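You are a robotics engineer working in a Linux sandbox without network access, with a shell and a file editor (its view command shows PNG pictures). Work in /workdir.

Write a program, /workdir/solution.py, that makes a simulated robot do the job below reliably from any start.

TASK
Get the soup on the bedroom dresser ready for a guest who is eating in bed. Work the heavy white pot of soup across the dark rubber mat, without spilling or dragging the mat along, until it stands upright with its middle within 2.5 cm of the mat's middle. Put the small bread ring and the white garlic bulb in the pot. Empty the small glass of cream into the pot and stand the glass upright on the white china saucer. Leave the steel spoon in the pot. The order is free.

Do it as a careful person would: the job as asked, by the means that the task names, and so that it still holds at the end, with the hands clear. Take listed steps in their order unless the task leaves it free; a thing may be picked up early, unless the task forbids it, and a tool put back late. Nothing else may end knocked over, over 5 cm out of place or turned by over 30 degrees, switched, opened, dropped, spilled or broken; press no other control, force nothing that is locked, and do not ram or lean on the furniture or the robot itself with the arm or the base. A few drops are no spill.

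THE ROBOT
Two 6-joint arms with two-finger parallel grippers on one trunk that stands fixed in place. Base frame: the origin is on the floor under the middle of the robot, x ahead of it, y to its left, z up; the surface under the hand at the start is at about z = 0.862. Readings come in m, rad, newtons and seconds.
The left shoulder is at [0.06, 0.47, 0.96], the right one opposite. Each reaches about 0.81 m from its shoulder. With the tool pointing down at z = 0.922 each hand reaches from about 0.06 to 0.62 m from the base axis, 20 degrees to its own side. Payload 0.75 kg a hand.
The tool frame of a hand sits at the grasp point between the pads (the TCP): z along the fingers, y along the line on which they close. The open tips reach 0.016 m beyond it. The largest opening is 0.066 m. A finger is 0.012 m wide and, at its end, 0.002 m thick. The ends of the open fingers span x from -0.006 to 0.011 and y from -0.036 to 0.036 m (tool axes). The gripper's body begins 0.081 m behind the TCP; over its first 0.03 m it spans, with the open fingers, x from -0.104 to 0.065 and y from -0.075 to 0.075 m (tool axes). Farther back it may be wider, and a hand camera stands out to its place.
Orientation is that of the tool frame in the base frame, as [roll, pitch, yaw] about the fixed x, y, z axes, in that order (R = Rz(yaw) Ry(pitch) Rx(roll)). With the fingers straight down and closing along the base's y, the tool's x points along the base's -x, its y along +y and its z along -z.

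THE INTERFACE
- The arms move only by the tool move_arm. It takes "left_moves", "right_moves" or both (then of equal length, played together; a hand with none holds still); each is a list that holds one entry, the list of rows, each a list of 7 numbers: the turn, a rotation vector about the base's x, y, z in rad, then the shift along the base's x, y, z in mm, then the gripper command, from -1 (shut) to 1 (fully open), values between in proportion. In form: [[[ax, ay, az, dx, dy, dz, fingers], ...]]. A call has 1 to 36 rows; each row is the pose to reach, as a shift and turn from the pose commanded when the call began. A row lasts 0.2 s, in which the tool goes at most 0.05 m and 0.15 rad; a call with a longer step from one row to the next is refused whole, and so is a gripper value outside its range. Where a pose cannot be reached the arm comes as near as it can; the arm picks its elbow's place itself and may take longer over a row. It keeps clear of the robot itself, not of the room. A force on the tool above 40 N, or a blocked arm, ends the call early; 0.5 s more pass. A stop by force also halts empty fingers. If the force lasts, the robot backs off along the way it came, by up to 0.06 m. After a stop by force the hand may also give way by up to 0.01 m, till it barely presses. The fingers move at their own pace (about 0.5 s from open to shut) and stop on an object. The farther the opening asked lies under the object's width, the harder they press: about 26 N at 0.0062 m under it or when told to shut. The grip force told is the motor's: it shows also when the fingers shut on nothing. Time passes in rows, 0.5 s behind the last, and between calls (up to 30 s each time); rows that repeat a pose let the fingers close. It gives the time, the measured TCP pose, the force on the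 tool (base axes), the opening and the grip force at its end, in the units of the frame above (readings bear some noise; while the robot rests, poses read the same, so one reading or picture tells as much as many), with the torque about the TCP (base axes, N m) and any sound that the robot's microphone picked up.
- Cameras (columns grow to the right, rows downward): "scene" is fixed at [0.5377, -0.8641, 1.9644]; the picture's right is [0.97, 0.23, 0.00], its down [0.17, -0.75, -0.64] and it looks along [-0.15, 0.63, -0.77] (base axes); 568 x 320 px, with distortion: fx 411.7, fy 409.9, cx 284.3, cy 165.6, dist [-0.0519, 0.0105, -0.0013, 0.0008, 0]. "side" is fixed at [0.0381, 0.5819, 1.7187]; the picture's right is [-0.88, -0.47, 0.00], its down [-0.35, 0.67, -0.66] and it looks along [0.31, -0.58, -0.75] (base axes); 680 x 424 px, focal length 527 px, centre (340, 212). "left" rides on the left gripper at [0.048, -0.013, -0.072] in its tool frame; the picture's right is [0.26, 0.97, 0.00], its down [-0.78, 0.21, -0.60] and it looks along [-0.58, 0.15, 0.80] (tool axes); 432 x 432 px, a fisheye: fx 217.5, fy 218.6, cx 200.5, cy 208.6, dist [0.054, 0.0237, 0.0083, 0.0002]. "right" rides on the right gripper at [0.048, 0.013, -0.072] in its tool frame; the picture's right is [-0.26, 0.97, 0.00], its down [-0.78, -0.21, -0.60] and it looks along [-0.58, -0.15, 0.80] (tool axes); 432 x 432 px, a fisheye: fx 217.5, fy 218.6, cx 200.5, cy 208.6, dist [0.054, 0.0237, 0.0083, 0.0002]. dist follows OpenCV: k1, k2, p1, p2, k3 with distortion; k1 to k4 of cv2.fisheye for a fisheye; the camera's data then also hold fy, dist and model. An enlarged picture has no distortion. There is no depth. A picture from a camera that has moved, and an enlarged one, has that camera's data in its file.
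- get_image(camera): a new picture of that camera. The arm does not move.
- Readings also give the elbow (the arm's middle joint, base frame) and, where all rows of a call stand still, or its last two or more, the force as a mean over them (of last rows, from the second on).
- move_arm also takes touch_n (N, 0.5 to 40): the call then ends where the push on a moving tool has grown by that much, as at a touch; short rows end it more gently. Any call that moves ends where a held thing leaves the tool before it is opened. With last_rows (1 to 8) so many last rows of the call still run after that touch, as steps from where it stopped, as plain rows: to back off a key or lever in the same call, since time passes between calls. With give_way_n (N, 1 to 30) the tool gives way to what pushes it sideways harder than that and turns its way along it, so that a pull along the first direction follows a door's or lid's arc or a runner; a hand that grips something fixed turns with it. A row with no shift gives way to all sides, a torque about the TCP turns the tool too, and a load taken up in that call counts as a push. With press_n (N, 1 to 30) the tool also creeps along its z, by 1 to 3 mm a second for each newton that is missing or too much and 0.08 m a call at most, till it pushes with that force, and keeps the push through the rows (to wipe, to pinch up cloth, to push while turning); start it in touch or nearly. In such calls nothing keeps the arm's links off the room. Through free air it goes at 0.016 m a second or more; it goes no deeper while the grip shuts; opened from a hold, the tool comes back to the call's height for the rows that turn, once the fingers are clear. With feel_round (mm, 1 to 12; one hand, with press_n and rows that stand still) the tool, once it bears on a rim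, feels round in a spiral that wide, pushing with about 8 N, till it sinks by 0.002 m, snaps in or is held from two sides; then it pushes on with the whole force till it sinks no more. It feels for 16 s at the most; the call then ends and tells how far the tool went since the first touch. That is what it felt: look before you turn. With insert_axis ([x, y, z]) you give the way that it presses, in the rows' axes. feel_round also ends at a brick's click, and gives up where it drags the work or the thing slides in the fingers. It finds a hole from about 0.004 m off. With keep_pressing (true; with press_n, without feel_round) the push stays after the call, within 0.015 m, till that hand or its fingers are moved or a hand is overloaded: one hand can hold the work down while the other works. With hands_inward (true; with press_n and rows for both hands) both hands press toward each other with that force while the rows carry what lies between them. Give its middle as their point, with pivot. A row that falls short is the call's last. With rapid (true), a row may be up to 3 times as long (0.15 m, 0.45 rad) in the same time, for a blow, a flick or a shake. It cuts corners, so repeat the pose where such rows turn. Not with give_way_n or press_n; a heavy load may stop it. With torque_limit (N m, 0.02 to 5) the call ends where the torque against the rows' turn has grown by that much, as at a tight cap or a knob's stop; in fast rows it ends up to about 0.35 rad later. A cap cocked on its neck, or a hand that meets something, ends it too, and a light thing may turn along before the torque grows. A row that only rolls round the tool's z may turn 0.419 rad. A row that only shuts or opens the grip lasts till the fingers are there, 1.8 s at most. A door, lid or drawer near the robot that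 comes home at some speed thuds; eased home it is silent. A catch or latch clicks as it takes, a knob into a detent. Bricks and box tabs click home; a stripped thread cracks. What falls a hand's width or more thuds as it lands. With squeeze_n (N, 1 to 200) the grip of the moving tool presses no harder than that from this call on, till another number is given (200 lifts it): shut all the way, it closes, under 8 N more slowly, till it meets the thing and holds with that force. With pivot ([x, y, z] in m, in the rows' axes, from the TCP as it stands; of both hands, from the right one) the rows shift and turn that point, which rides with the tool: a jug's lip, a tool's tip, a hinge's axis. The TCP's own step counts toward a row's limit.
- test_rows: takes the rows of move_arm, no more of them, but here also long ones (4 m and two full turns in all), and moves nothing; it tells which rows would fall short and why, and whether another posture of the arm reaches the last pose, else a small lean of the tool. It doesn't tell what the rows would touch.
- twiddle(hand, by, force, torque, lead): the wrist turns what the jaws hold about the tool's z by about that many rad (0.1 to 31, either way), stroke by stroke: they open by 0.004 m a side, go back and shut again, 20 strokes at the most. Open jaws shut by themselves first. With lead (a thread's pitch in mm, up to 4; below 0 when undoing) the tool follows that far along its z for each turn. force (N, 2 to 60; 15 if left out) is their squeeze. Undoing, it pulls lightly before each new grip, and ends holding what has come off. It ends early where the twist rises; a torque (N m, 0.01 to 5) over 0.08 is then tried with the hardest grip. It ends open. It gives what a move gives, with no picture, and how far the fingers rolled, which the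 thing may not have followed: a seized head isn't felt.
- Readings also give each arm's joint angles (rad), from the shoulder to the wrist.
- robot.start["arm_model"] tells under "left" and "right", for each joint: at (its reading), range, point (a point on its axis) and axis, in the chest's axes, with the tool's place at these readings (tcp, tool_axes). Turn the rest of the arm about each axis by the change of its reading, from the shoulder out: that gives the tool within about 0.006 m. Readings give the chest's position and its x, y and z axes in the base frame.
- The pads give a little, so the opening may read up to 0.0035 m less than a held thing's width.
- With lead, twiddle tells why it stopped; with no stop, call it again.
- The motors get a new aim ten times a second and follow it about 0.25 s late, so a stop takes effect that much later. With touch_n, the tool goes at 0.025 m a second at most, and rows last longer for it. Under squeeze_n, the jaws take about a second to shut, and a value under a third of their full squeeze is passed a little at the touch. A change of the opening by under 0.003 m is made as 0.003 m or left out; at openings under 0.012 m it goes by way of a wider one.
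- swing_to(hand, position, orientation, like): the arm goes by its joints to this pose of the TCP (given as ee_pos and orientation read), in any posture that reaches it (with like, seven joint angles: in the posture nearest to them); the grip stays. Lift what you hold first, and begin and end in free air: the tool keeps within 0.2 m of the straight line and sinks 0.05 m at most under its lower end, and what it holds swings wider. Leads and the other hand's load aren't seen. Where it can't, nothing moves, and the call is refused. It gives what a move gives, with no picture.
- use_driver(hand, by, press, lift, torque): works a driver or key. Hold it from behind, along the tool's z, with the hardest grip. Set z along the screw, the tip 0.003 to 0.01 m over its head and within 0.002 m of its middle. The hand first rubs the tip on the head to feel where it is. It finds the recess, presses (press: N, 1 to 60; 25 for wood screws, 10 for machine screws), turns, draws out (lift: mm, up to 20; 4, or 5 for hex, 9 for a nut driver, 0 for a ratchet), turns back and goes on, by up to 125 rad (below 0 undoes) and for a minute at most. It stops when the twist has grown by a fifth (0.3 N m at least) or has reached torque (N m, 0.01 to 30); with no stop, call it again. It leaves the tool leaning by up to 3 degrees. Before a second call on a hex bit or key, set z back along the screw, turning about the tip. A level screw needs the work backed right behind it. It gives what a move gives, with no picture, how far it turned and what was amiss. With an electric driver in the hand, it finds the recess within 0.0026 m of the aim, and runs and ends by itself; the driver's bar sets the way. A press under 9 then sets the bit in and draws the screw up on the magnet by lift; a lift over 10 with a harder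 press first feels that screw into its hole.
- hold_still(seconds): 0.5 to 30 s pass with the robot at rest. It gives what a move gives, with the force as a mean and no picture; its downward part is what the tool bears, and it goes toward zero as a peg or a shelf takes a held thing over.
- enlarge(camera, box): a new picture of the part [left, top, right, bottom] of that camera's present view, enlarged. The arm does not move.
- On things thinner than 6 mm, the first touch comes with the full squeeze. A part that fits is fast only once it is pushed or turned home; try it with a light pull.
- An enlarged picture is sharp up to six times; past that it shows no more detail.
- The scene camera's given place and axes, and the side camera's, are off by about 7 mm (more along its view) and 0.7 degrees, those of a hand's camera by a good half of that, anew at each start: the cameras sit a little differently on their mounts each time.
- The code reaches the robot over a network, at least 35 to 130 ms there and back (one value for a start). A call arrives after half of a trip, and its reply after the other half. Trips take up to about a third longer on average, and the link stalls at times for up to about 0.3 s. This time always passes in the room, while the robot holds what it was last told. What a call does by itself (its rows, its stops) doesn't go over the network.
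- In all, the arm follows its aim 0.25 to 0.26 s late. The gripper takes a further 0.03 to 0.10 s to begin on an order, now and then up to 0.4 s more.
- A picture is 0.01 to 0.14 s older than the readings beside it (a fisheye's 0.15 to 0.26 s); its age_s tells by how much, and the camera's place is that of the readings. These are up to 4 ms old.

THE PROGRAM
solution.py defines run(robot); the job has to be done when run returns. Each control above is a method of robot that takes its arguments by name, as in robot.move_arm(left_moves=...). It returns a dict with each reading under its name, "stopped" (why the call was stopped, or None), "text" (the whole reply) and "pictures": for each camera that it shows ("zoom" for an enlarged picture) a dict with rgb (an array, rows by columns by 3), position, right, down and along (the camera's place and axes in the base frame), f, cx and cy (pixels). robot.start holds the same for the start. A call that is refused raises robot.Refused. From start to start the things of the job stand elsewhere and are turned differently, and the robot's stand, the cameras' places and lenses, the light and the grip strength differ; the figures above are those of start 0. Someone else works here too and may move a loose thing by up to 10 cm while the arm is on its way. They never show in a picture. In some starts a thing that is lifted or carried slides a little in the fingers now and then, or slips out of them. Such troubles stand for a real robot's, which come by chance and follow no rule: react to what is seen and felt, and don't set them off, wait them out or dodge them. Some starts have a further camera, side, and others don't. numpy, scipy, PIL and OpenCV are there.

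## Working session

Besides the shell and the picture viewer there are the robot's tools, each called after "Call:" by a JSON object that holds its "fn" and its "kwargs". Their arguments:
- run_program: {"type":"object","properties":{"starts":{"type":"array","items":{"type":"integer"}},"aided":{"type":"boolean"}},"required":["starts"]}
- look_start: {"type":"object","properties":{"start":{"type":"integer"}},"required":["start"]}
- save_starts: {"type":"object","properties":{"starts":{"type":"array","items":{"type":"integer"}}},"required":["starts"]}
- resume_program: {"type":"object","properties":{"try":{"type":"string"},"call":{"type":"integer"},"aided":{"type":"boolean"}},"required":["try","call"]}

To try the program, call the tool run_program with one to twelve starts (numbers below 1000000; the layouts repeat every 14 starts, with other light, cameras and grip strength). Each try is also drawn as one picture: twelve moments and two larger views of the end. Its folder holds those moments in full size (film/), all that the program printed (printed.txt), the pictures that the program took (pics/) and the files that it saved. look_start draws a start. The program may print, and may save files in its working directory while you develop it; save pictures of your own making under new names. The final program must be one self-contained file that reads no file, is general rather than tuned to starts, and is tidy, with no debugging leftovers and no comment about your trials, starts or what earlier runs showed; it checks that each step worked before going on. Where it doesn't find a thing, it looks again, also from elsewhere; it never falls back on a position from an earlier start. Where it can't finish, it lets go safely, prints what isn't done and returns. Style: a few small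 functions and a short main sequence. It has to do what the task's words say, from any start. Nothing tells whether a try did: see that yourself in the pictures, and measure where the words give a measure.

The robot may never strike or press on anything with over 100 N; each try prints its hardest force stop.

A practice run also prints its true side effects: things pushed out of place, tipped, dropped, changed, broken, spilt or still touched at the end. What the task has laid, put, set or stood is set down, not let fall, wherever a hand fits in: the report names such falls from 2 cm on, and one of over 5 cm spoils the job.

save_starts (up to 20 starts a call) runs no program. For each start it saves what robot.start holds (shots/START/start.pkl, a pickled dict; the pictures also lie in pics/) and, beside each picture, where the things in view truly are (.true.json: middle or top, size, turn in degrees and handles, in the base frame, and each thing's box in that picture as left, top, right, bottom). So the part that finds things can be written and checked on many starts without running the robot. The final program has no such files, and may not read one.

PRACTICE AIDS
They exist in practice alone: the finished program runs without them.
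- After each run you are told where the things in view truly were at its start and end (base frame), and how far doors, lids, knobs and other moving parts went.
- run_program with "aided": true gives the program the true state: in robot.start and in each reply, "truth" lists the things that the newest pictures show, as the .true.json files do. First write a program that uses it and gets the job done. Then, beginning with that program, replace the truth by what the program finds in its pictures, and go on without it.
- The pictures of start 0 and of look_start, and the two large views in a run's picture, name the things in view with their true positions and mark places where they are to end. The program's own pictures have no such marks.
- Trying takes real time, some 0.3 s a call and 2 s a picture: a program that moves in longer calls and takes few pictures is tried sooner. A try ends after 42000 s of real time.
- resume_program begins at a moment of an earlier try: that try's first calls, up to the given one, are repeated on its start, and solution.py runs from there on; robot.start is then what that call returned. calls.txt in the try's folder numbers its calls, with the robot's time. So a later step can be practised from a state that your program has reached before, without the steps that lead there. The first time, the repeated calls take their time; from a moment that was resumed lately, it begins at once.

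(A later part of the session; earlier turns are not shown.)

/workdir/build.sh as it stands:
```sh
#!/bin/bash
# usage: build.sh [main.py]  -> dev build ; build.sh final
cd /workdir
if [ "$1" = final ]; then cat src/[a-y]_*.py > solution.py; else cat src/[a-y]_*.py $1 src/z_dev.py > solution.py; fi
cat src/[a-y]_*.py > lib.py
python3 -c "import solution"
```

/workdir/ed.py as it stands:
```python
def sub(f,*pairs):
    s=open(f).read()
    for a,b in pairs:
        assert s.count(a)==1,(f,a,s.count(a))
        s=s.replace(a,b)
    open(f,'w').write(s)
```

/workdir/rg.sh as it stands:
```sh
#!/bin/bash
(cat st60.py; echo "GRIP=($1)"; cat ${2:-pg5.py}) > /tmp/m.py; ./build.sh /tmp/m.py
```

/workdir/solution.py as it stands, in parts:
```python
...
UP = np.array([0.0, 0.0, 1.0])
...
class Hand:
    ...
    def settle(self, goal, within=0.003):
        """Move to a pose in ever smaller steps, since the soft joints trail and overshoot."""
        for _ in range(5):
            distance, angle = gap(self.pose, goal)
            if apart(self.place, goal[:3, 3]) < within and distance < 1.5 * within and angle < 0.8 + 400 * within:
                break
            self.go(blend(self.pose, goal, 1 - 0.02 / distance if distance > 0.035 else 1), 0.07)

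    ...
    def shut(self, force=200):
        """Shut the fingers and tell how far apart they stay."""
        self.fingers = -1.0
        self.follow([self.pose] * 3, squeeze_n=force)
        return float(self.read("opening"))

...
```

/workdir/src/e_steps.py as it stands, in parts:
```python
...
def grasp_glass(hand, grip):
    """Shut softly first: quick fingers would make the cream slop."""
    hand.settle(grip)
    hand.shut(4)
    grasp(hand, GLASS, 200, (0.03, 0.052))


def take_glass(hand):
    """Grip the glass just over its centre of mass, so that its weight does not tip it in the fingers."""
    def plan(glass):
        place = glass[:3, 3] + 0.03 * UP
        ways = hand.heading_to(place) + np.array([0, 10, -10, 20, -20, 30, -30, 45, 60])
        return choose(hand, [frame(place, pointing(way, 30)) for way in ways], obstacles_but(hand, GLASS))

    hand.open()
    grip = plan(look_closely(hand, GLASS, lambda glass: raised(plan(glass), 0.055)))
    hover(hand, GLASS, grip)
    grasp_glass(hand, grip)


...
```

```bash
cd /workdir && sed -i 's/h.go(raised(h.pose,.92-DEV.at(.small glass.)\[2\]),.07)/h.settle(frame(at_height(p0[:3,3],h.place[2]+.92-DEV.at("small glass")[2]),p0[:3,:3]),.005)/' pg9.py && cat pg9.py && ./rg.sh "(-.004,.02,30),(-.002,.02,30),(-.007,.02,30),(0,.02,30))*(5" pg9.py
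```

```text
def run(robot):
    h,p0=begin(robot)
    for G in GRIP:
        g=grip_at(p0,*G)
        h.settle(g,.002)
        a=h.shut(4); b=h.shut(200); gt(h,G)
        try:
            lift(h,h.place[2]+.03,.04)
            lift(h,TOP+.155,.07); gt(h,'   up')
            h.settle(frame(at_height(p0[:3,3],h.place[2]+.92-DEV.at("small glass")[2]),p0[:3,:3]),.005); gt(h,'   down')
        except Trouble as t: print(t); gt(h,'trouble')
        if DEV.T['small glass']['tilt']>25: return
        h.go(raised(h.pose,.891-DEV.at('small glass')[2]),.03)
        h.open(h.read('opening')+.006); h.open(); h.snap()
```

Call:
{"fn": "resume_program", "kwargs": {"try": "025_start60", "call": 45, "aided": true}}

```text
start 60: the program ran to its end; ended at 197 s after 85 calls; force stops 0; side effects: spilled 10 ml or g; small glass is still touched; something was spilt; picture: runs/041_start60/film.png
truly, at the start (base frame, m): small enamel pot middle [0.42, 0.03, 0.908], turned 0.0 degrees; bar mat middle [0.42, -0.05, 0.864], turned -90.0 degrees; hard bread ring middle [0.367, -0.314, 0.867], turned 31.0 degrees; small pot top [0.42, 0.03, 0.87], turned 0.0 degrees; garlic middle [0.437, -0.278, 0.882], turned -90.0 degrees; small glass middle [0.379, 0.204, 0.89], turned -139.0 degrees; saucer top [0.638, 0.18, 0.866], turned -92.0 degrees; soup spoon middle [0.591, -0.067, 0.866], turned -90.0 degrees; humidifier dial middle [0.375, 0.42, 0.906], turned to 0.0 degrees (shut 0.0, open 90.0); air humidifier middle [0.494, 0.4, 1.009], turned -90.0 degrees; lid middle [0.6, 0.55, 1.055], turned -90.0 degrees; desk fan vanes middle [0.531, -0.71, 1.082], turned to 0.0 degrees (shut 0.0, open 180.0); phone charging pad middle [0.528, -0.5, 0.867], turned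 -90.0 degrees; bottle of soft water middle [0.6, 0.55, 0.961], turned -90.0 degrees; battery charger middle [0.525, -0.3, 0.877], turned -90.0 degrees; desk fan speed dial middle [0.515, -0.71, 0.909], turned to 0.0 degrees (shut 0.0, open 120.0)
truly, at the end (base frame, m): small enamel pot middle [0.42, 0.03, 0.908], turned 0.0 degrees; bar mat middle [0.42, -0.05, 0.864], turned -90.0 degrees; hard bread ring middle [0.367, -0.314, 0.867], turned 31.0 degrees; garlic middle [0.437, -0.278, 0.882], turned -90.0 degrees; small glass middle [0.381, 0.203, 0.92], turned -111.0 degrees; saucer top [0.638, 0.18, 0.866], turned -92.0 degrees; soup spoon middle [0.591, -0.067, 0.866], turned -90.0 degrees; humidifier dial middle [0.375, 0.42, 0.906], turned to 0.0 degrees (shut 0.0, open 90.0); air humidifier middle [0.494, 0.4, 1.009], turned -90.0 degrees; left dresser top drawer middle [0.423, 0.245, 0.705], slid to 0.0 (shut 0.0, open 0.3); saucer middle [0.638, 0.18, 0.872], turned -92.0 degrees; air humidifier cord middle [0.668, 0.328, 0.899]; air humidifier plug middle [0.716, 0.3, 1.032], turned -90.0 degrees; bottle of soft water middle [0.6, 0.55, 0.961], turned -90.0 degrees; battery charger middle [0.525, -0.3, 0.877], turned -90.0 degrees; battery charger right spring contact middle [0.566, -0.319, 0.888], slid to -0.0 (shut 0.0, open 0.004)
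truly, parts that move: humidifier dial turns from 0 (shut) to 90 (open) degrees: 0 at the start, 0 to 0 on the way, 0 at the end; desk fan vanes turns from 0 (shut) to 180 (open) degrees: 0 at the start, 0 to 0 on the way, 0 at the end; desk fan speed dial turns from 0 (shut) to 120 (open) degrees: 0 at the start, 0 to 0 on the way, 0 at the end; left dresser top drawer slides from 0 (shut) to 300 (open) mm: 0 at the start, 0 to 0 on the way, 0 at the end; battery charger right spring contact slides from 0 (shut) to 4 (open) mm: -0 at the start, -0 to -0 on the way, -0 at the end
(-0.004, 0.02, 30) t 99.3 tipz 17 glass-tip [5.8, 1.5, 11.1] tilt 0 o 0.0372 25.5 None
   up t 105.2 tipz 157 glass-tip [7.3, 1.4, 10.8] tilt 1 o 0.0372 25.6 None
   down t 110.5 tipz 47 glass-tip [5.8, 1.9, 10.7] tilt 1 o 0.0372 25.7 None
(-0.002, 0.02, 30) t 121.9 tipz 21 glass-tip [4.0, 0.9, 7.1] tilt 0 o 0.0374 26.3 None
   up t 126.7 tipz 158 glass-tip [4.1, 0.7, 7.0] tilt 1 o 0.0374 26.7 None
   down t 132.0 tipz 48 glass-tip [3.8, 0.6, 6.8] tilt 0 o 0.0374 26.4 None
(-0.007, 0.02, 30) t 144.7 tipz 20 glass-tip [6.5, -0.2, 8.1] tilt 0 o 0.0372 26.0 None
   up t 149.2 tipz 157 glass-tip [6.7, 0.9, 7.3] tilt 0 o 0.0372 26.4 None
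   down t 153.4 tipz 51 glass-tip [6.8, 0.2, 7.7] tilt 0 o 0.0372 26.6 None
(0, 0.02, 30) t 164.1 tipz 18 glass-tip [0.5, 0.7, 10.1] tilt 0 o 0.0372 27.1 None
   up t 170.1 tipz 157 glass-tip [1.1, 0.3, 9.9] tilt 1 o 0.0372 26.6 None
   down t 175.3 tipz 46 glass-tip [0.9, 0.6, 9.7] tilt 0 o 0.0367 25.7 None
(-0.004, 0.02, 30) t 188.4 tipz 19 glass-tip [3.9, 0.2, 9.0] tilt 0 o 0.037 25.7 None
   up t 192.9 tipz 156 glass-tip [3.0, 0.7, -3.0] tilt 33 o 0.038 27.7 None
   down t 196.8 tipz 61 glass-tip [2.7, 0.2, -2.7] tilt 33 o 0.038 28.2 None
```

```bash
cd /workdir && sed -i 's/h.settle(g,.002)/h.settle(g,.0015)/' pg9.py && ./rg.sh "(-.001,.025,30),(.001,.025,30))*(10" pg9.py
```

```text
(no output)
```

Call:
{"fn": "resume_program", "kwargs": {"try": "025_start60", "call": 45, "aided": true}}

```text
start 60: the program ran to its end; ended at 536 s after 336 calls; force stops 0; side effects: none; picture: runs/042_start60/film.png
truly, at the start (base frame, m): small enamel pot middle [0.42, 0.03, 0.908], turned 0.0 degrees; bar mat middle [0.42, -0.05, 0.864], turned -90.0 degrees; hard bread ring middle [0.367, -0.314, 0.867], turned 31.0 degrees; small pot top [0.42, 0.03, 0.87], turned 0.0 degrees; garlic middle [0.437, -0.278, 0.882], turned -90.0 degrees; small glass middle [0.379, 0.204, 0.89], turned -139.0 degrees; saucer top [0.638, 0.18, 0.866], turned -92.0 degrees; soup spoon middle [0.591, -0.067, 0.866], turned -90.0 degrees; humidifier dial middle [0.375, 0.42, 0.906], turned to 0.0 degrees (shut 0.0, open 90.0); air humidifier middle [0.494, 0.4, 1.009], turned -90.0 degrees; lid middle [0.6, 0.55, 1.055], turned -90.0 degrees; desk fan vanes middle [0.531, -0.71, 1.082], turned to 0.0 degrees (shut 0.0, open 180.0); phone charging pad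 middle [0.528, -0.5, 0.867], turned -90.0 degrees; bottle of soft water middle [0.6, 0.55, 0.961], turned -90.0 degrees; battery charger middle [0.525, -0.3, 0.877], turned -90.0 degrees; desk fan speed dial middle [0.515, -0.71, 0.909], turned to 0.0 degrees (shut 0.0, open 120.0)
truly, at the end (base frame, m): small enamel pot middle [0.42, 0.03, 0.908], turned 0.0 degrees; bar mat middle [0.42, -0.05, 0.864], turned -90.0 degrees; hard bread ring middle [0.367, -0.314, 0.867], turned 31.0 degrees; small pot top [0.42, 0.03, 0.87], turned 0.0 degrees; garlic middle [0.437, -0.278, 0.882], turned -90.0 degrees; small glass middle [0.376, 0.207, 0.89], turned 164.0 degrees; saucer top [0.638, 0.18, 0.866], turned -92.0 degrees; soup spoon middle [0.591, -0.067, 0.866], turned -90.0 degrees; left dresser top drawer middle [0.423, 0.245, 0.705], slid to 0.0 (shut 0.0, open 0.3); humidifier dial middle [0.375, 0.42, 0.906], turned to 0.0 degrees (shut 0.0, open 90.0); air humidifier middle [0.494, 0.4, 1.009], turned -90.0 degrees; saucer middle [0.638, 0.18, 0.872], turned -92.0 degrees; air humidifier cord middle [0.668, 0.328, 0.899]; air humidifier plug middle [0.716, 0.3, 1.032], turned -90.0 degrees; bottle of soft water middle [0.6, 0.55, 0.961], turned -90.0 degrees; battery charger middle [0.525, -0.3, 0.877], turned -90.0 degrees
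truly, parts that move: humidifier dial turns from 0 (shut) to 90 (open) degrees: 0 at the start, 0 to 0 on the way, 0 at the end; desk fan vanes turns from 0 (shut) to 180 (open) degrees: 0 at the start, 0 to 0 on the way, 0 at the end; desk fan speed dial turns from 0 (shut) to 120 (open) degrees: 0 at the start, 0 to 0 on the way, 0 at the end; left dresser top drawer slides from 0 (shut) to 300 (open) mm: 0 at the start, 0 to 0 on the way, 0 at the end; battery charger right spring contact slides from 0 (shut) to 4 (open) mm: -0 at the start, -0 to -0 on the way, -0 at the end
1 o 0.0374 26.7 None
   down t 313.2 tipz 54 glass-tip [-1.6, 1.0, 7.7] tilt 3 o 0.0365 25.0 None
(-0.001, 0.025, 30) t 326.0 tipz 26 glass-tip [-0.5, 0.3, 1.6] tilt 0 o 0.0376 26.8 None
   up t 330.6 tipz 158 glass-tip [0.4, 1.0, 1.3] tilt 0 o 0.0376 25.8 None
   down t 335.7 tipz 55 glass-tip [-0.3, 1.1, 1.0] tilt 1 o 0.0376 26.8 None
(0.001, 0.025, 30) t 344.8 tipz 26 glass-tip [0.4, 0.6, 1.6] tilt 0 o 0.0378 25.6 None
   up t 350.7 tipz 159 glass-tip [0.6, 0.8, 1.3] tilt 1 o 0.0378 25.2 None
   down t 355.8 tipz 54 glass-tip [-0.2, 1.3, 0.4] tilt 0 o 0.0378 26.1 None
(-0.001, 0.025, 30) t 365.7 tipz 26 glass-tip [1.3, 0.2, 1.7] tilt 0 o 0.0378 26.2 None
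   up t 371.6 tipz 156 glass-tip [1.8, 0.9, 1.4] tilt 2 o 0.0378 25.8 None
   down t 376.7 tipz 55 glass-tip [1.0, 1.0, 1.2] tilt 1 o 0.0378 26.0 None
(0.001, 0.025, 30) t 389.8 tipz 26 glass-tip [-1.5, 0.6, 2.1] tilt 0 o 0.0376 25.7 None
   up t 395.7 tipz 159 glass-tip [-1.4, 0.6, 2.7] tilt 1 o 0.0376 25.6 None
   down t 401.0 tipz 53 glass-tip [-1.3, 1.1, 1.9] tilt 0 o 0.0376 26.0 None
(-0.001, 0.025, 30) t 414.8 tipz 26 glass-tip [-0.2, 0.6, 1.9] tilt 0 o 0.0376 26.3 None
   up t 419.4 tipz 157 glass-tip [0.4, 1.0, 1.7] tilt 0 o 0.0376 26.4 None
   down t 424.4 tipz 54 glass-tip [-0.1, 0.8, 1.5] tilt 0 o 0.0376 26.9 None
(0.001, 0.025, 30) t 433.5 tipz 26 glass-tip [-0.6, 1.2, 2.0] tilt 0 o 0.0378 25.7 None
   up t 439.4 tipz 155 glass-tip [-0.1, 1.2, 4.7] tilt 1 o 0.037 23.7 None
   down t 444.6 tipz 52 glass-tip [-0.9, 0.4, 5.3] tilt 3 o 0.037 24.2 None
(-0.001, 0.025, 30) t 453.7 tipz 24 glass-tip [0.8, 0.6, 4.4] tilt 0 o 0.0372 26.6 None
   up t 459.6 tipz 157 glass-tip [0.9, 1.1, 4.6] tilt 1 o 0.0372 26.3 None
   down t 464.9 tipz 53 glass-tip [0.4, 0.9, 4.4] tilt 0 o 0.0372 26.3 None
(0.001, 0.025, 30) t 475.6 tipz 24 glass-tip [-1.5, 0.9, 4.4] tilt 0 o 0.0372 27.1 None
   up t 481.5 tipz 158 glass-tip [-0.3, 0.8, 4.4] tilt 2 o 0.0372 27.5 None
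   down t 486.8 tipz 51 glass-tip [-1.3, 0.6, 3.8] tilt 0 o 0.0372 27.8 None
(-0.001, 0.025, 30) t 500.7 tipz 24 glass-tip [-0.7, 0.2, 4.0] tilt 0 o 0.0374 26.5 None
   up t 505.3 tipz 156 glass-tip [0.4, 0.8, 3.1] tilt 0 o 0.0374 26.2 None
   down t 510.5 tipz 54 glass-tip [-0.5, 0.2, 3.5] tilt 0 o 0.0374 26.2 None
(0.001, 0.025, 30) t 519.6 tipz 24 glass-tip [-1.1, 0.5, 3.6] tilt 0 o 0.0374 27.3 None
   up t 525.5 tipz 157 glass-tip [-0.5, 0.9, 3.3] tilt 1 o 0.0374 26.8 None
   down t 530.6 tipz 53 glass-tip [-1.1, 1.2, 3.3] tilt 0 o 0.0374 27.3 None
```

```bash
cd /workdir && awk '{printf "%s", $0; if ($1=="down") print ""}' runs/042_start60/printed.txt | sed -E 's/ t [0-9.]+//g; s/glass-tip //g; s/ None//g; s/ +/ /g' | head -11 | cut -c1-200
```

```text
(-0.001, 0.025, 30) tipz 23 [1.1, 0.7, 5.3] tilt 0 o 0.0393 26.4 up tipz 157 [1.8, 0.9, 5.5] tilt 1 o 0.0386 24.2 down tipz 50 [2.2, 0.9, 5.3] tilt 1 o 0.0386 25.2
(0.001, 0.025, 30) tipz 24 [-0.3, -0.0, 4.1] tilt 0 o 0.0389 26.5 up tipz 154 [0.1, 0.4, 4.5] tilt 1 o 0.0386 26.5 down tipz 52 [-0.5, -0.1, 3.6] tilt 0 o 0.0386 26.8
(-0.001, 0.025, 30) tipz 24 [1.6, 0.8, 3.7] tilt 0 o 0.0382 26.3 up tipz 156 [2.4, 1.3, 3.3] tilt 0 o 0.0382 26.5 down tipz 53 [1.6, 0.9, 2.7] tilt 0 o 0.0382 26.9
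(0.001, 0.025, 30) tipz 24 [-1.6, -0.2, 4.0] tilt 0 o 0.0382 26.4 up tipz 158 [-0.5, 0.7, 3.8] tilt 0 o 0.0382 26.0 down tipz 52 [-1.3, 1.0, 3.7] tilt 0 o 0.0382 26.3
(-0.001, 0.025, 30) tipz 25 [0.7, 0.4, 2.6] tilt 0 o 0.0378 27.0 up tipz 159 [0.2, 0.9, 2.4] tilt 0 o 0.0378 26.6 down tipz 53 [0.6, 1.0, 2.0] tilt 1 o 0.0378 26.4
(0.001, 0.025, 30) tipz 26 [-2.1, 0.3, 1.6] tilt 0 o 0.0378 25.8 up tipz 157 [-2.3, 1.0, 1.4] tilt 1 o 0.0378 25.8 down tipz 55 [-1.9, 0.9, 1.3] tilt 1 o 0.0378 25.6
(-0.001, 0.025, 30) tipz 24 [0.8, 0.9, 4.6] tilt 0 o 0.0374 25.9 up tipz 157 [0.6, 1.2, 3.9] tilt 0 o 0.0374 26.1 down tipz 54 [0.3, 1.2, 4.4] tilt 0 o 0.0374 25.9
(0.001, 0.025, 30) tipz 23 [1.2, 0.9, 4.7] tilt 0 o 0.0374 25.7 up tipz 155 [1.5, 1.0, 4.9] tilt 1 o 0.0374 26.2 down tipz 52 [1.1, 0.7, 10.6] tilt 2 o 0.0361 22.5
(-0.001, 0.025, 30) tipz 24 [1.7, 0.6, 3.5] tilt 0 o 0.0374 27.0 up tipz 158 [1.8, 0.8, 2.8] tilt 0 o 0.0374 27.4 down tipz 54 [1.8, 0.1, 3.3] tilt 0 o 0.0374 27.3
(0.001, 0.025, 30) tipz 25 [-1.4, 0.7, 3.3] tilt 0 o 0.0374 26.4 up tipz 160 [-1.3, 0.4, 3.3] tilt 1 o 0.0374 26.7 down tipz 54 [-1.6, 1.0, 7.7] tilt 3 o 0.0365 25.0
(-0.001, 0.025, 30) tipz 26 [-0.5, 0.3, 1.6] tilt 0 o 0.0376 26.8 up tipz 158 [0.4, 1.0, 1.3] tilt 0 o 0.0376 25.8 down tipz 55 [-0.3, 1.1, 1.0] tilt 1 o 0.0376 26.8
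```

```bash
cd /workdir && python3 - <<'EOF'
from ed import sub
sub('src/e_steps.py',
 ('''    hand.settle(grip)
    hand.shut(4)''','''    hand.settle(grip, 0.002)
    hand.shut(4)'''),
 ('"""Grip the glass just over its centre of mass, so that its weight does not tip it in the fingers."""','"""Pinch the glass at its centre of mass, so that its weight does not tip it in the fingers."""'),
 ('place = glass[:3, 3] + 0.03 * UP','place = glass[:3, 3] + 0.024 * UP'))
EOF
./build.sh final && cp solution.py final_v4.py && diff final_v3.py solution.py
```

```text
860c860
<     hand.settle(grip)
---
>     hand.settle(grip, 0.002)
866c866
<     """Grip the glass just over its centre of mass, so that its weight does not tip it in the fingers."""
---
>     """Pinch the glass at its centre of mass, so that its weight does not tip it in the fingers."""
868c868
<         place = glass[:3, 3] + 0.03 * UP
---
>         place = glass[:3, 3] + 0.024 * UP
```

Call:
{"fn": "run_program", "kwargs": {"starts": [63,64,65,66,67,68,69]}}

```text
start 63: the program ran to its end; ended at 417 s after 282 calls; force stops 0; side effects: none; picture: runs/043_start63/film.png
truly, at the start (base frame, m): small enamel pot middle [0.42, -0.02, 0.908], turned 0.0 degrees; bar mat middle [0.42, -0.1, 0.864], turned -90.0 degrees; hard bread ring middle [0.311, -0.324, 0.867], turned 123.0 degrees; small pot top [0.42, -0.02, 0.87], turned 0.0 degrees; garlic middle [0.426, -0.359, 0.882], turned 5.0 degrees; small glass middle [0.323, 0.168, 0.89], turned 120.0 degrees; saucer top [0.51, 0.15, 0.866], turned -90.0 degrees; soup spoon middle [0.591, -0.118, 0.866], turned -90.0 degrees; humidifier dial middle [0.375, 0.37, 0.906], turned to 0.0 degrees (shut 0.0, open 90.0); lid middle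 [0.6, 0.5, 1.055], turned -90.0 degrees; air humidifier middle [0.494, 0.35, 1.009], turned -90.0 degrees; bottle of soft water middle [0.6, 0.5, 0.961], turned -90.0 degrees; radio volume knob middle [0.599, -0.349, 1.445], turned to 0.0 degrees (shut 0.0, open 270.0); battery charger middle [0.525, -0.35, 0.877], turned -90.0 degrees; battery charger left spring contact middle [0.566, -0.331, 0.888], slid to -0.0 (shut 0.0, open 0.004); radio tuning knob middle [0.598, -0.389, 1.445], turned to 0.0 degrees (shut 0.0, open 270.0)
truly, at the end (base frame, m): small enamel pot middle [0.415, -0.098, 0.908], turned 2.0 degrees; bar mat middle [0.42, -0.101, 0.864], turned -90.0 degrees; hard bread ring middle [0.391, -0.131, 0.891], turned 133.0 degrees; small pot top [0.415, -0.098, 0.87], turned 2.0 degrees; garlic middle [0.423, -0.055, 0.89], turned 70.0 degrees; small glass middle [0.509, 0.155, 0.894], turned 150.0 degrees; saucer top [0.51, 0.15, 0.866], turned -90.0 degrees; soup spoon middle [0.403, -0.105, 0.916], turned -74.0 degrees; humidifier dial middle [0.375, 0.37, 0.906], turned to 0.0 degrees (shut 0.0, open 90.0); air humidifier middle [0.494, 0.35, 1.009], turned -90.0 degrees; lid middle [0.6, 0.5, 1.055], turned -90.0 degrees; battery charger middle [0.525, -0.35, 0.877], turned -90.0 degrees; battery charger middle spring contact middle [0.566, -0.35, 0.888], slid to -0.0 (shut 0.0, open 0.004); battery charger right spring contact middle [0.566, -0.369, 0.888], slid to -0.0 (shut 0.0, open 0.004); battery charger left spring contact middle [0.566, -0.331, 0.888], slid to -0.0 (shut 0.0, open 0.004); radio volume knob middle [0.599, -0.349, 1.445], turned to 0.0 degrees (shut 0.0, open 270.0)
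truly, parts that move: humidifier dial turns from 0 (shut) to 90 (open) degrees: 0 at the start, 0 to 0 on the way, 0 at the end; radio volume knob turns from 0 (shut) to 270 (open) degrees: 0 at the start, 0 to 0 on the way, 0 at the end; battery charger left spring contact slides from 0 (shut) to 4 (open) mm: -0 at the start, -0 to -0 on the way, -0 at the end; radio tuning knob turns from 0 (shut) to 270 (open) degrees: 0 at the start, 0 to 0 on the way, 0 at the end; battery charger middle spring contact slides from 0 (shut) to 4 (open) mm: -0 at the start, -0 to -0 on the way, -0 at the end; battery charger right spring contact slides from 0 (shut) to 4 (open) mm: -0 at the start, -0 to -0 on the way, -0 at the end; left dresser top drawer slides from 0 (shut) to 300 (open) mm: 0 at the start, 0 to 0 on the way, 0 at the end; right dresser top drawer slides from 0 (shut) to 300 (open) mm: 0 at the start, 0 to 0 on the way, 0 at the end
lay_spoon_aside: the right hand was stopped in row 6 (right hand): the held thing left the tool; the commanded pose is now the measured one

start 64: the program ran to its end; ended at 403 s after 256 calls; force stops 0; side effects: none; picture: runs/043_start64/film.png
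truly, at the start (base frame, m): small enamel pot middle [0.42, -0.02, 0.908], turned 0.0 degrees; bar mat middle [0.42, -0.1, 0.864], turned -90.0 degrees; hard bread ring middle [0.37, -0.339, 0.867], turned 24.0 degrees; small pot top [0.42, -0.02, 0.87], turned 0.0 degrees; garlic middle [0.409, -0.418, 0.882], turned 39.0 degrees; small glass middle [0.391, 0.146, 0.89], turned -146.0 degrees; saucer top [0.648, 0.147, 0.866], turned -104.0 degrees; soup spoon middle [0.591, -0.117, 0.866], turned -90.0 degrees; humidifier dial middle [0.375, 0.37, 0.906], turned to 0.0 degrees (shut 0.0, open 90.0); lid middle [0.6, 0.5, 1.055], turned -90.0 degrees; air humidifier middle [0.494, 0.35, 1.009], turned -90.0 degrees; bottle of soft water middle [0.6, 0.5, 0.961], turned -90.0 degrees; radio volume knob middle [0.599, -0.349, 1.445], turned to 0.0 degrees (shut 0.0, open 270.0); battery charger middle [0.525, -0.35, 0.877], turned -90.0 degrees; battery charger left spring contact middle [0.566, -0.331, 0.888], slid to -0.0 (shut 0.0, open 0.004); radio tuning knob middle [0.599, -0.389, 1.445], turned to 0.0 degrees (shut 0.0, open 270.0)
truly, at the end (base frame, m): small enamel pot middle [0.42, -0.096, 0.908], turned 0.0 degrees; bar mat middle [0.42, -0.1, 0.864], turned -90.0 degrees; hard bread ring middle [0.416, -0.123, 0.89], turned 116.0 degrees; small pot top [0.42, -0.096, 0.87], turned 0.0 degrees; garlic middle [0.424, -0.066, 0.89], turned 83.0 degrees; small glass middle [0.636, 0.153, 0.894], turned -110.0 degrees; saucer top [0.648, 0.147, 0.866], turned -104.0 degrees; soup spoon middle [0.407, -0.104, 0.917], turned -76.0 degrees; humidifier dial middle [0.375, 0.37, 0.906], turned to 0.0 degrees (shut 0.0, open 90.0); air humidifier middle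 [0.494, 0.35, 1.009], turned -90.0 degrees; lid middle [0.6, 0.5, 1.055], turned -90.0 degrees; battery charger middle [0.525, -0.35, 0.877], turned -90.0 degrees; battery charger middle spring contact middle [0.566, -0.35, 0.888], slid to -0.0 (shut 0.0, open 0.004); battery charger right spring contact middle [0.566, -0.369, 0.888], slid to -0.0 (shut 0.0, open 0.004); battery charger left spring contact middle [0.566, -0.331, 0.888], slid to -0.0 (shut 0.0, open 0.004); radio volume knob middle [0.599, -0.349, 1.445], turned to 0.0 degrees (shut 0.0, open 270.0)
truly, parts that move: humidifier dial turns from 0 (shut) to 90 (open) degrees: 0 at the start, 0 to 0 on the way, 0 at the end; radio volume knob turns from 0 (shut) to 270 (open) degrees: 0 at the start, 0 to 0 on the way, 0 at the end; battery charger left spring contact slides from 0 (shut) to 4 (open) mm: -0 at the start, -0 to -0 on the way, -0 at the end; radio tuning knob turns from 0 (shut) to 270 (open) degrees: 0 at the start, 0 to 0 on the way, 0 at the end; battery charger middle spring contact slides from 0 (shut) to 4 (open) mm: -0 at the start, -0 to -0 on the way, -0 at the end; battery charger right spring contact slides from 0 (shut) to 4 (open) mm: -0 at the start, -0 to -0 on the way, -0 at the end; left dresser top drawer slides from 0 (shut) to 300 (open) mm: 0 at the start, 0 to 0 on the way, 0 at the end; right dresser top drawer slides from 0 (shut) to 300 (open) mm: 0 at the start, 0 to 0 on the way, 0 at the end

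start 65: the program ran to its end; ended at 410 s after 279 calls; force stops 0; side effects: none; picture: runs/043_start65/film.png
truly, at the start (base frame, m): small enamel pot middle [0.42, 0.03, 0.908], turned 0.0 degrees; bar mat middle [0.42, -0.05, 0.864], turned -90.0 degrees; hard bread ring middle [0.295, -0.398, 0.867], turned 98.0 degrees; small pot top [0.42, 0.03, 0.87], turned 0.0 degrees; garlic middle [0.426, -0.309, 0.882], turned -172.0 degrees; small glass middle [0.394, 0.255, 0.89], turned 103.0 degrees; saucer top [0.565, 0.203, 0.866], turned -168.0 degrees; soup spoon middle [0.591, -0.067, 0.866], turned -90.0 degrees; humidifier dial middle [0.375, 0.42, 0.906], turned to 0.0 degrees (shut 0.0, open 90.0); air humidifier middle [0.494, 0.4, 1.009], turned -90.0 degrees; lid middle [0.6, 0.55, 1.055], turned -90.0 degrees; bottle of soft water middle [0.6, 0.55, 0.961], turned -90.0 degrees; short stories book middle [0.616, 0.407, 1.502], turned -90.0 degrees; battery charger middle [0.525, -0.3, 0.877], turned -90.0 degrees
truly, at the end (base frame, m): small enamel pot middle [0.417, -0.047, 0.908], turned 2.0 degrees; bar mat middle [0.42, -0.051, 0.864], turned -90.0 degrees; hard bread ring middle [0.409, -0.085, 0.89], turned 162.0 degrees; small pot top [0.417, -0.047, 0.87], turned 2.0 degrees; garlic middle [0.414, -0.022, 0.89], turned -111.0 degrees; small glass middle [0.563, 0.206, 0.894], turned 114.0 degrees; saucer top [0.565, 0.203, 0.866], turned -168.0 degrees; soup spoon middle [0.399, -0.056, 0.918], turned -72.0 degrees; air humidifier middle [0.494, 0.4, 1.009], turned -90.0 degrees; lid middle [0.6, 0.55, 1.055], turned -90.0 degrees; battery charger middle [0.525, -0.3, 0.877], turned -90.0 degrees;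 radio tuning knob middle [0.599, -0.339, 1.445], turned to 0.0 degrees (shut 0.0, open 270.0); battery charger right spring contact middle [0.566, -0.319, 0.888], slid to -0.0 (shut 0.0, open 0.004); radio volume knob middle [0.599, -0.299, 1.445], turned to 0.0 degrees (shut 0.0, open 270.0)
truly, parts that move: humidifier dial turns from 0 (shut) to 90 (open) degrees: 0 at the start, 0 to 0 on the way, 0 at the end; battery charger right spring contact slides from 0 (shut) to 4 (open) mm: -0 at the start, -0 to -0 on the way, -0 at the end; radio volume knob turns from 0 (shut) to 270 (open) degrees: 0 at the start, 0 to 0 on the way, 0 at the end; battery charger left spring contact slides from 0 (shut) to 4 (open) mm: -0 at the start, -0 to -0 on the way, -0 at the end; battery charger middle spring contact slides from 0 (shut) to 4 (open) mm: -0 at the start, -0 to -0 on the way, -0 at the end; radio tuning knob turns from 0 (shut) to 270 (open) degrees: 0 at the start, 0 to 0 on the way, 0 at the end; left dresser top drawer slides from 0 (shut) to 300 (open) mm: 0 at the start, 0 to 0 on the way, 0 at the end; right dresser top drawer slides from 0 (shut) to 300 (open) mm: 0 at the start, 0 to 0 on the way, 0 at the end

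start 66: the program ran to its end; ended at 463 s after 294 calls; force stops 0; side effects: none; picture: runs/043_start66/film.png
truly, at the start (base frame, m): small enamel pot middle [0.42, 0.03, 0.908], turned 0.0 degrees; bar mat middle [0.42, -0.05, 0.864], turned -90.0 degrees; hard bread ring middle [0.31, -0.275, 0.867], turned 87.0 degrees; small pot top [0.42, 0.03, 0.87], turned 0.0 degrees; garlic middle [0.368, -0.403, 0.882], turned -133.0 degrees; small glass middle [0.358, 0.214, 0.89], turned -33.0 degrees; saucer top [0.587, 0.202, 0.866], turned 179.0 degrees; soup spoon middle [0.591, -0.067, 0.866], turned -90.0 degrees; humidifier dial middle [0.375, 0.42, 0.906], turned to 0.0 degrees (shut 0.0, open 90.0); air humidifier middle [0.494, 0.4, 1.009], turned -90.0 degrees; lid middle [0.6, 0.55, 1.055], turned -90.0 degrees; desk fan vanes middle [0.531, -0.71, 1.082], turned to 0.0 degrees (shut 0.0, open 180.0); phone charging pad middle [0.528, -0.5, 0.867], turned -90.0 degrees; bottle of soft water middle [0.6, 0.55, 0.961], turned -90.0 degrees; battery charger middle [0.525, -0.3, 0.877], turned -90.0 degrees; desk fan speed dial middle [0.515, -0.71, 0.909], turned to 0.0 degrees (shut 0.0, open 120.0)
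truly, at the end (base frame, m): small enamel pot middle [0.417, -0.049, 0.908], turned 1.0 degrees; bar mat middle [0.42, -0.051, 0.864], turned -90.0 degrees; hard bread ring middle [0.412, -0.083, 0.89], turned 101.0 degrees; small pot top [0.417, -0.049, 0.87], turned 1.0 degrees; garlic middle [0.419, -0.028, 0.89], turned -63.0 degrees; small glass middle [0.584, 0.207, 0.894], turned -11.0 degrees; saucer top [0.587, 0.202, 0.866], turned 179.0 degrees; soup spoon middle [0.405, -0.06, 0.916], turned -74.0 degrees; humidifier dial middle [0.375, 0.42, 0.906], turned to 0.0 degrees (shut 0.0, open 90.0); air humidifier middle [0.494, 0.4, 1.009], turned -90.0 degrees; battery charger middle [0.525, -0.3, 0.877], turned -90.0 degrees; lid middle [0.6, 0.55, 1.055], turned -90.0 degrees; radio tuning knob middle [0.599, -0.339, 1.445], turned to 0.0 degrees (shut 0.0, open 270.0); radio volume knob middle [0.599, -0.299, 1.445], turned to 0.0 degrees (shut 0.0, open 270.0); battery charger right spring contact middle [0.566, -0.319, 0.888], slid to -0.0 (shut 0.0, open 0.004); battery charger middle spring contact middle [0.566, -0.3, 0.888], slid to -0.0 (shut 0.0, open 0.004)
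truly, parts that move: humidifier dial turns from 0 (shut) to 90 (open) degrees: 0 at the start, 0 to 0 on the way, 0 at the end; desk fan vanes turns from 0 (shut) to 180 (open) degrees: 0 at the start, 0 to 0 on the way, 0 at the end; desk fan speed dial turns from 0 (shut) to 120 (open) degrees: 0 at the start, 0 to 0 on the way, 0 at the end; radio volume knob turns from 0 (shut) to 270 (open) degrees: 0 at the start, 0 to 0 on the way, 0 at the end; battery charger left spring contact slides from 0 (shut) to 4 (open) mm: -0 at the start, -0 to -0 on the way, -0 at the end; battery charger middle spring contact slides from 0 (shut) to 4 (open) mm: -0 at the start, -0 to -0 on the way, -0 at the end; battery charger right spring contact slides from 0 (shut) to 4 (open) mm: -0 at the start, -0 to -0 on the way, -0 at the end; left dresser top drawer slides from 0 (shut) to 300 (open) mm: 0 at the start, 0 to 0 on the way, 0 at the end
add_ring: the right hand was stopped in row 4 (right hand): the held thing left the tool; the commanded pose is now the measured one
add_ring: the bread ring is not found
add_ring: the bread ring is not found
add_ring: the bread ring is not found
Not done: add ring

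start 67: the program ran to its end; ended at 405 s after 277 calls; force stops 0; side effects: none; picture: runs/043_start67/film.png
truly, at the start (base frame, m): small enamel pot middle [0.42, 0.03, 0.908], turned 0.0 degrees; bar mat middle [0.42, -0.05, 0.864], turned -90.0 degrees; hard bread ring middle [0.406, -0.312, 0.867], turned -25.0 degrees; small pot top [0.42, 0.03, 0.87], turned 0.0 degrees; garlic middle [0.402, -0.408, 0.882], turned 171.0 degrees; small glass middle [0.354, 0.254, 0.89], turned 137.0 degrees; saucer top [0.546, 0.191, 0.866], turned 87.0 degrees; soup spoon middle [0.591, -0.067, 0.866], turned -90.0 degrees; humidifier dial middle [0.375, 0.42, 0.906], turned to 0.0 degrees (shut 0.0, open 90.0); air humidifier middle [0.494, 0.4, 1.009], turned -90.0 degrees; lid middle [0.6, 0.55, 1.055], turned -90.0 degrees; bottle of soft water middle [0.6, 0.55, 0.961], turned -90.0 degrees; battery charger middle [0.525, -0.3, 0.877], turned -90.0 degrees; battery charger left spring contact middle [0.566, -0.281, 0.888], slid to -0.0 (shut 0.0, open 0.004); battery charger middle spring contact middle [0.566, -0.3, 0.888], slid to -0.0 (shut 0.0, open 0.004); home preserves book middle [0.628, 0.472, 1.496], turned -90.0 degrees
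truly, at the end (base frame, m): small enamel pot middle [0.418, -0.051, 0.908], turned 1.0 degrees; bar mat middle [0.42, -0.051, 0.864], turned -90.0 degrees; hard bread ring middle [0.415, -0.086, 0.89], turned 32.0 degrees; small pot top [0.418, -0.051, 0.87], turned 1.0 degrees; garlic middle [0.417, -0.024, 0.89], turned -109.0 degrees; small glass middle [0.55, 0.19, 0.894], turned 130.0 degrees; saucer top [0.546, 0.191, 0.866], turned 87.0 degrees; soup spoon middle [0.402, -0.06, 0.918], turned -75.0 degrees; humidifier dial middle [0.375, 0.42, 0.906], turned to 0.0 degrees (shut 0.0, open 90.0); air humidifier middle [0.494, 0.4, 1.009], turned -90.0 degrees; battery charger middle [0.525, -0.3, 0.877], turned -90.0 degrees; lid middle [0.6, 0.55, 1.055], turned -90.0 degrees
truly, parts that move: humidifier dial turns from 0 (shut) to 90 (open) degrees: 0 at the start, 0 to 0 on the way, 0 at the end; battery charger left spring contact slides from 0 (shut) to 4 (open) mm: -0 at the start, -0 to -0 on the way, -0 at the end; battery charger middle spring contact slides from 0 (shut) to 4 (open) mm: -0 at the start, -0 to -0 on the way, -0 at the end; battery charger right spring contact slides from 0 (shut) to 4 (open) mm: -0 at the start, -0 to -0 on the way, -0 at the end; left dresser top drawer slides from 0 (shut) to 300 (open) mm: 0 at the start, 0 to 0 on the way, 0 at the end; right dresser top drawer slides from 0 (shut) to 300 (open) mm: 0 at the start, 0 to 0 on the way, 0 at the end; desk fan speed dial turns from 0 (shut) to 120 (open) degrees: 0 at the start, 0 to 0 on the way, 0 at the end

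start 68: the program ran to its end; ended at 444 s after 296 calls; force stops 0; side effects: none; picture: runs/043_start68/film.png
truly, at the start (base frame, m): small enamel pot middle [0.42, 0.03, 0.908], turned 0.0 degrees; bar mat middle [0.42, -0.05, 0.864], turned -90.0 degrees; hard bread ring middle [0.319, -0.244, 0.867], turned -33.0 degrees; small pot top [0.42, 0.03, 0.87], turned 0.0 degrees; garlic middle [0.42, -0.247, 0.882], turned -156.0 degrees; small glass middle [0.319, 0.179, 0.89], turned 42.0 degrees; saucer top [0.558, 0.205, 0.866], turned -10.0 degrees; soup spoon middle [0.591, -0.067, 0.866], turned -90.0 degrees; humidifier dial middle [0.375, 0.42, 0.906], turned to 0.0 degrees (shut 0.0, open 90.0); air humidifier middle [0.494, 0.4, 1.009], turned -90.0 degrees; lid middle [0.6, 0.55, 1.055], turned -90.0 degrees; desk fan vanes middle [0.531, -0.71, 1.082], turned to 0.0 degrees (shut 0.0, open 180.0); phone charging pad middle [0.528, -0.5, 0.867], turned -90.0 degrees; bottle of soft water middle [0.6, 0.55, 0.961], turned -90.0 degrees; battery charger middle [0.525, -0.3, 0.877], turned -90.0 degrees; desk fan speed dial middle [0.515, -0.71, 0.909], turned to 0.0 degrees (shut 0.0, open 120.0)
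truly, at the end (base frame, m): small enamel pot middle [0.42, -0.047, 0.908], turned 1.0 degrees; bar mat middle [0.42, -0.051, 0.864], turned -90.0 degrees; hard bread ring middle [0.418, -0.084, 0.89], turned -24.0 degrees; small pot top [0.42, -0.047, 0.87], turned 1.0 degrees; garlic middle [0.421, -0.027, 0.89], turned -98.0 degrees; small glass middle [0.558, 0.207, 0.894], turned 94.0 degrees; saucer top [0.558, 0.205, 0.866], turned -10.0 degrees; soup spoon middle [0.408, -0.059, 0.917], turned -75.0 degrees; humidifier dial middle [0.375, 0.42, 0.906], turned to 0.0 degrees (shut 0.0, open 90.0); air humidifier middle [0.494, 0.4, 1.009], turned -90.0 degrees; battery charger middle [0.525, -0.3, 0.877], turned -90.0 degrees; lid middle [0.6, 0.55, 1.055], turned -90.0 degrees; phone charging pad middle [0.528, -0.5, 0.867], turned -90.0 degrees
truly, parts that move: humidifier dial turns from 0 (shut) to 90 (open) degrees: 0 at the start, 0 to 0 on the way, 0 at the end; desk fan vanes turns from 0 (shut) to 180 (open) degrees: 0 at the start, 0 to 0 on the way, 0 at the end; desk fan speed dial turns from 0 (shut) to 120 (open) degrees: 0 at the start, 0 to 0 on the way, 0 at the end; battery charger left spring contact slides from 0 (shut) to 4 (open) mm: -0 at the start, -0 to -0 on the way, -0 at the end; battery charger middle spring contact slides from 0 (shut) to 4 (open) mm: -0 at the start, -0 to -0 on the way, -0 at the end; battery charger right spring contact slides from 0 (shut) to 4 (open) mm: -0 at the start, -0 to -0 on the way, -0 at the end; left dresser top drawer slides from 0 (shut) to 300 (open) mm: 0 at the start, 0 to 0 on the way, 0 at the end; radio tuning knob turns from 0 (shut) to 270 (open) degrees: 0 at the start, 0 to 0 on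 the way, 0 at the end

start 69: the program ran to its end; ended at 396 s after 267 calls; force stops 0; side effects: none; picture: runs/043_start69/film.png
truly, at the start (base frame, m): small enamel pot middle [0.42, 0.03, 0.908], turned 0.0 degrees; bar mat middle [0.42, -0.05, 0.864], turned -90.0 degrees; hard bread ring middle [0.36, -0.271, 0.867], turned -157.0 degrees; small pot top [0.42, 0.03, 0.87], turned 0.0 degrees; garlic middle [0.404, -0.356, 0.882], turned 152.0 degrees; small glass middle [0.338, 0.162, 0.89], turned -65.0 degrees; saucer top [0.478, 0.2, 0.866], turned -1.0 degrees; soup spoon middle [0.591, -0.068, 0.866], turned -90.0 degrees; humidifier dial middle [0.375, 0.42, 0.906], turned to 0.0 degrees (shut 0.0, open 90.0); air humidifier middle [0.494, 0.4, 1.009], turned -90.0 degrees; lid middle [0.6, 0.55, 1.055], turned -90.0 degrees; bottle of soft water middle [0.6, 0.55, 0.961], turned -90.0 degrees; radio volume knob middle [0.599, -0.299, 1.445], turned to 0.0 degrees (shut 0.0, open 270.0); battery charger middle [0.525, -0.3, 0.877], turned -90.0 degrees; radio tuning knob middle [0.599, -0.339, 1.445], turned to 0.0 degrees (shut 0.0, open 270.0); home preserves book middle [0.628, 0.472, 1.496], turned -90.0 degrees
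truly, at the end (base frame, m): small enamel pot middle [0.421, -0.049, 0.908], turned 1.0 degrees; bar mat middle [0.42, -0.051, 0.864], turned -90.0 degrees; hard bread ring middle [0.41, -0.085, 0.89], turned -152.0 degrees; small pot top [0.421, -0.049, 0.87], turned 1.0 degrees; garlic middle [0.42, -0.022, 0.89], turned -139.0 degrees; small glass middle [0.475, 0.207, 0.894], turned -30.0 degrees; saucer top [0.478, 0.2, 0.866], turned -1.0 degrees; soup spoon middle [0.404, -0.059, 0.918], turned -73.0 degrees; humidifier dial middle [0.375, 0.42, 0.906], turned to 0.0 degrees (shut 0.0, open 90.0); air humidifier middle [0.494, 0.4, 1.009], turned -90.0 degrees; battery charger middle [0.525, -0.3, 0.877], turned -90.0 degrees; saucer middle [0.478, 0.2, 0.872], turned -1.0 degrees; lid middle [0.6, 0.55, 1.055], turned -90.0 degrees; radio tuning knob middle [0.599, -0.339, 1.445], turned to 0.0 degrees (shut 0.0, open 270.0); phone charging pad middle [0.528, -0.5, 0.867], turned -90.0 degrees; radio volume knob middle [0.599, -0.299, 1.445], turned to 0.0 degrees (shut 0.0, open 270.0)
truly, parts that move: humidifier dial turns from 0 (shut) to 90 (open) degrees: 0 at the start, 0 to 0 on the way, 0 at the end; radio volume knob turns from 0 (shut) to 270 (open) degrees: 0 at the start, 0 to 0 on the way, 0 at the end; radio tuning knob turns from 0 (shut) to 270 (open) degrees: 0 at the start, 0 to 0 on the way, 0 at the end; battery charger left spring contact slides from 0 (shut) to 4 (open) mm: -0 at the start, -0 to -0 on the way, -0 at the end; battery charger middle spring contact slides from 0 (shut) to 4 (open) mm: -0 at the start, -0 to -0 on the way, -0 at the end; battery charger right spring contact slides from 0 (shut) to 4 (open) mm: -0 at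 the start, -0 to -0 on the way, -0 at the end; left dresser top drawer slides from 0 (shut) to 300 (open) mm: 0 at the start, 0 to 0 on the way, 0 at the end; right dresser top drawer slides from 0 (shut) to 300 (open) mm: 0 at the start, 0 to 0 on the way, 0 at the end
```

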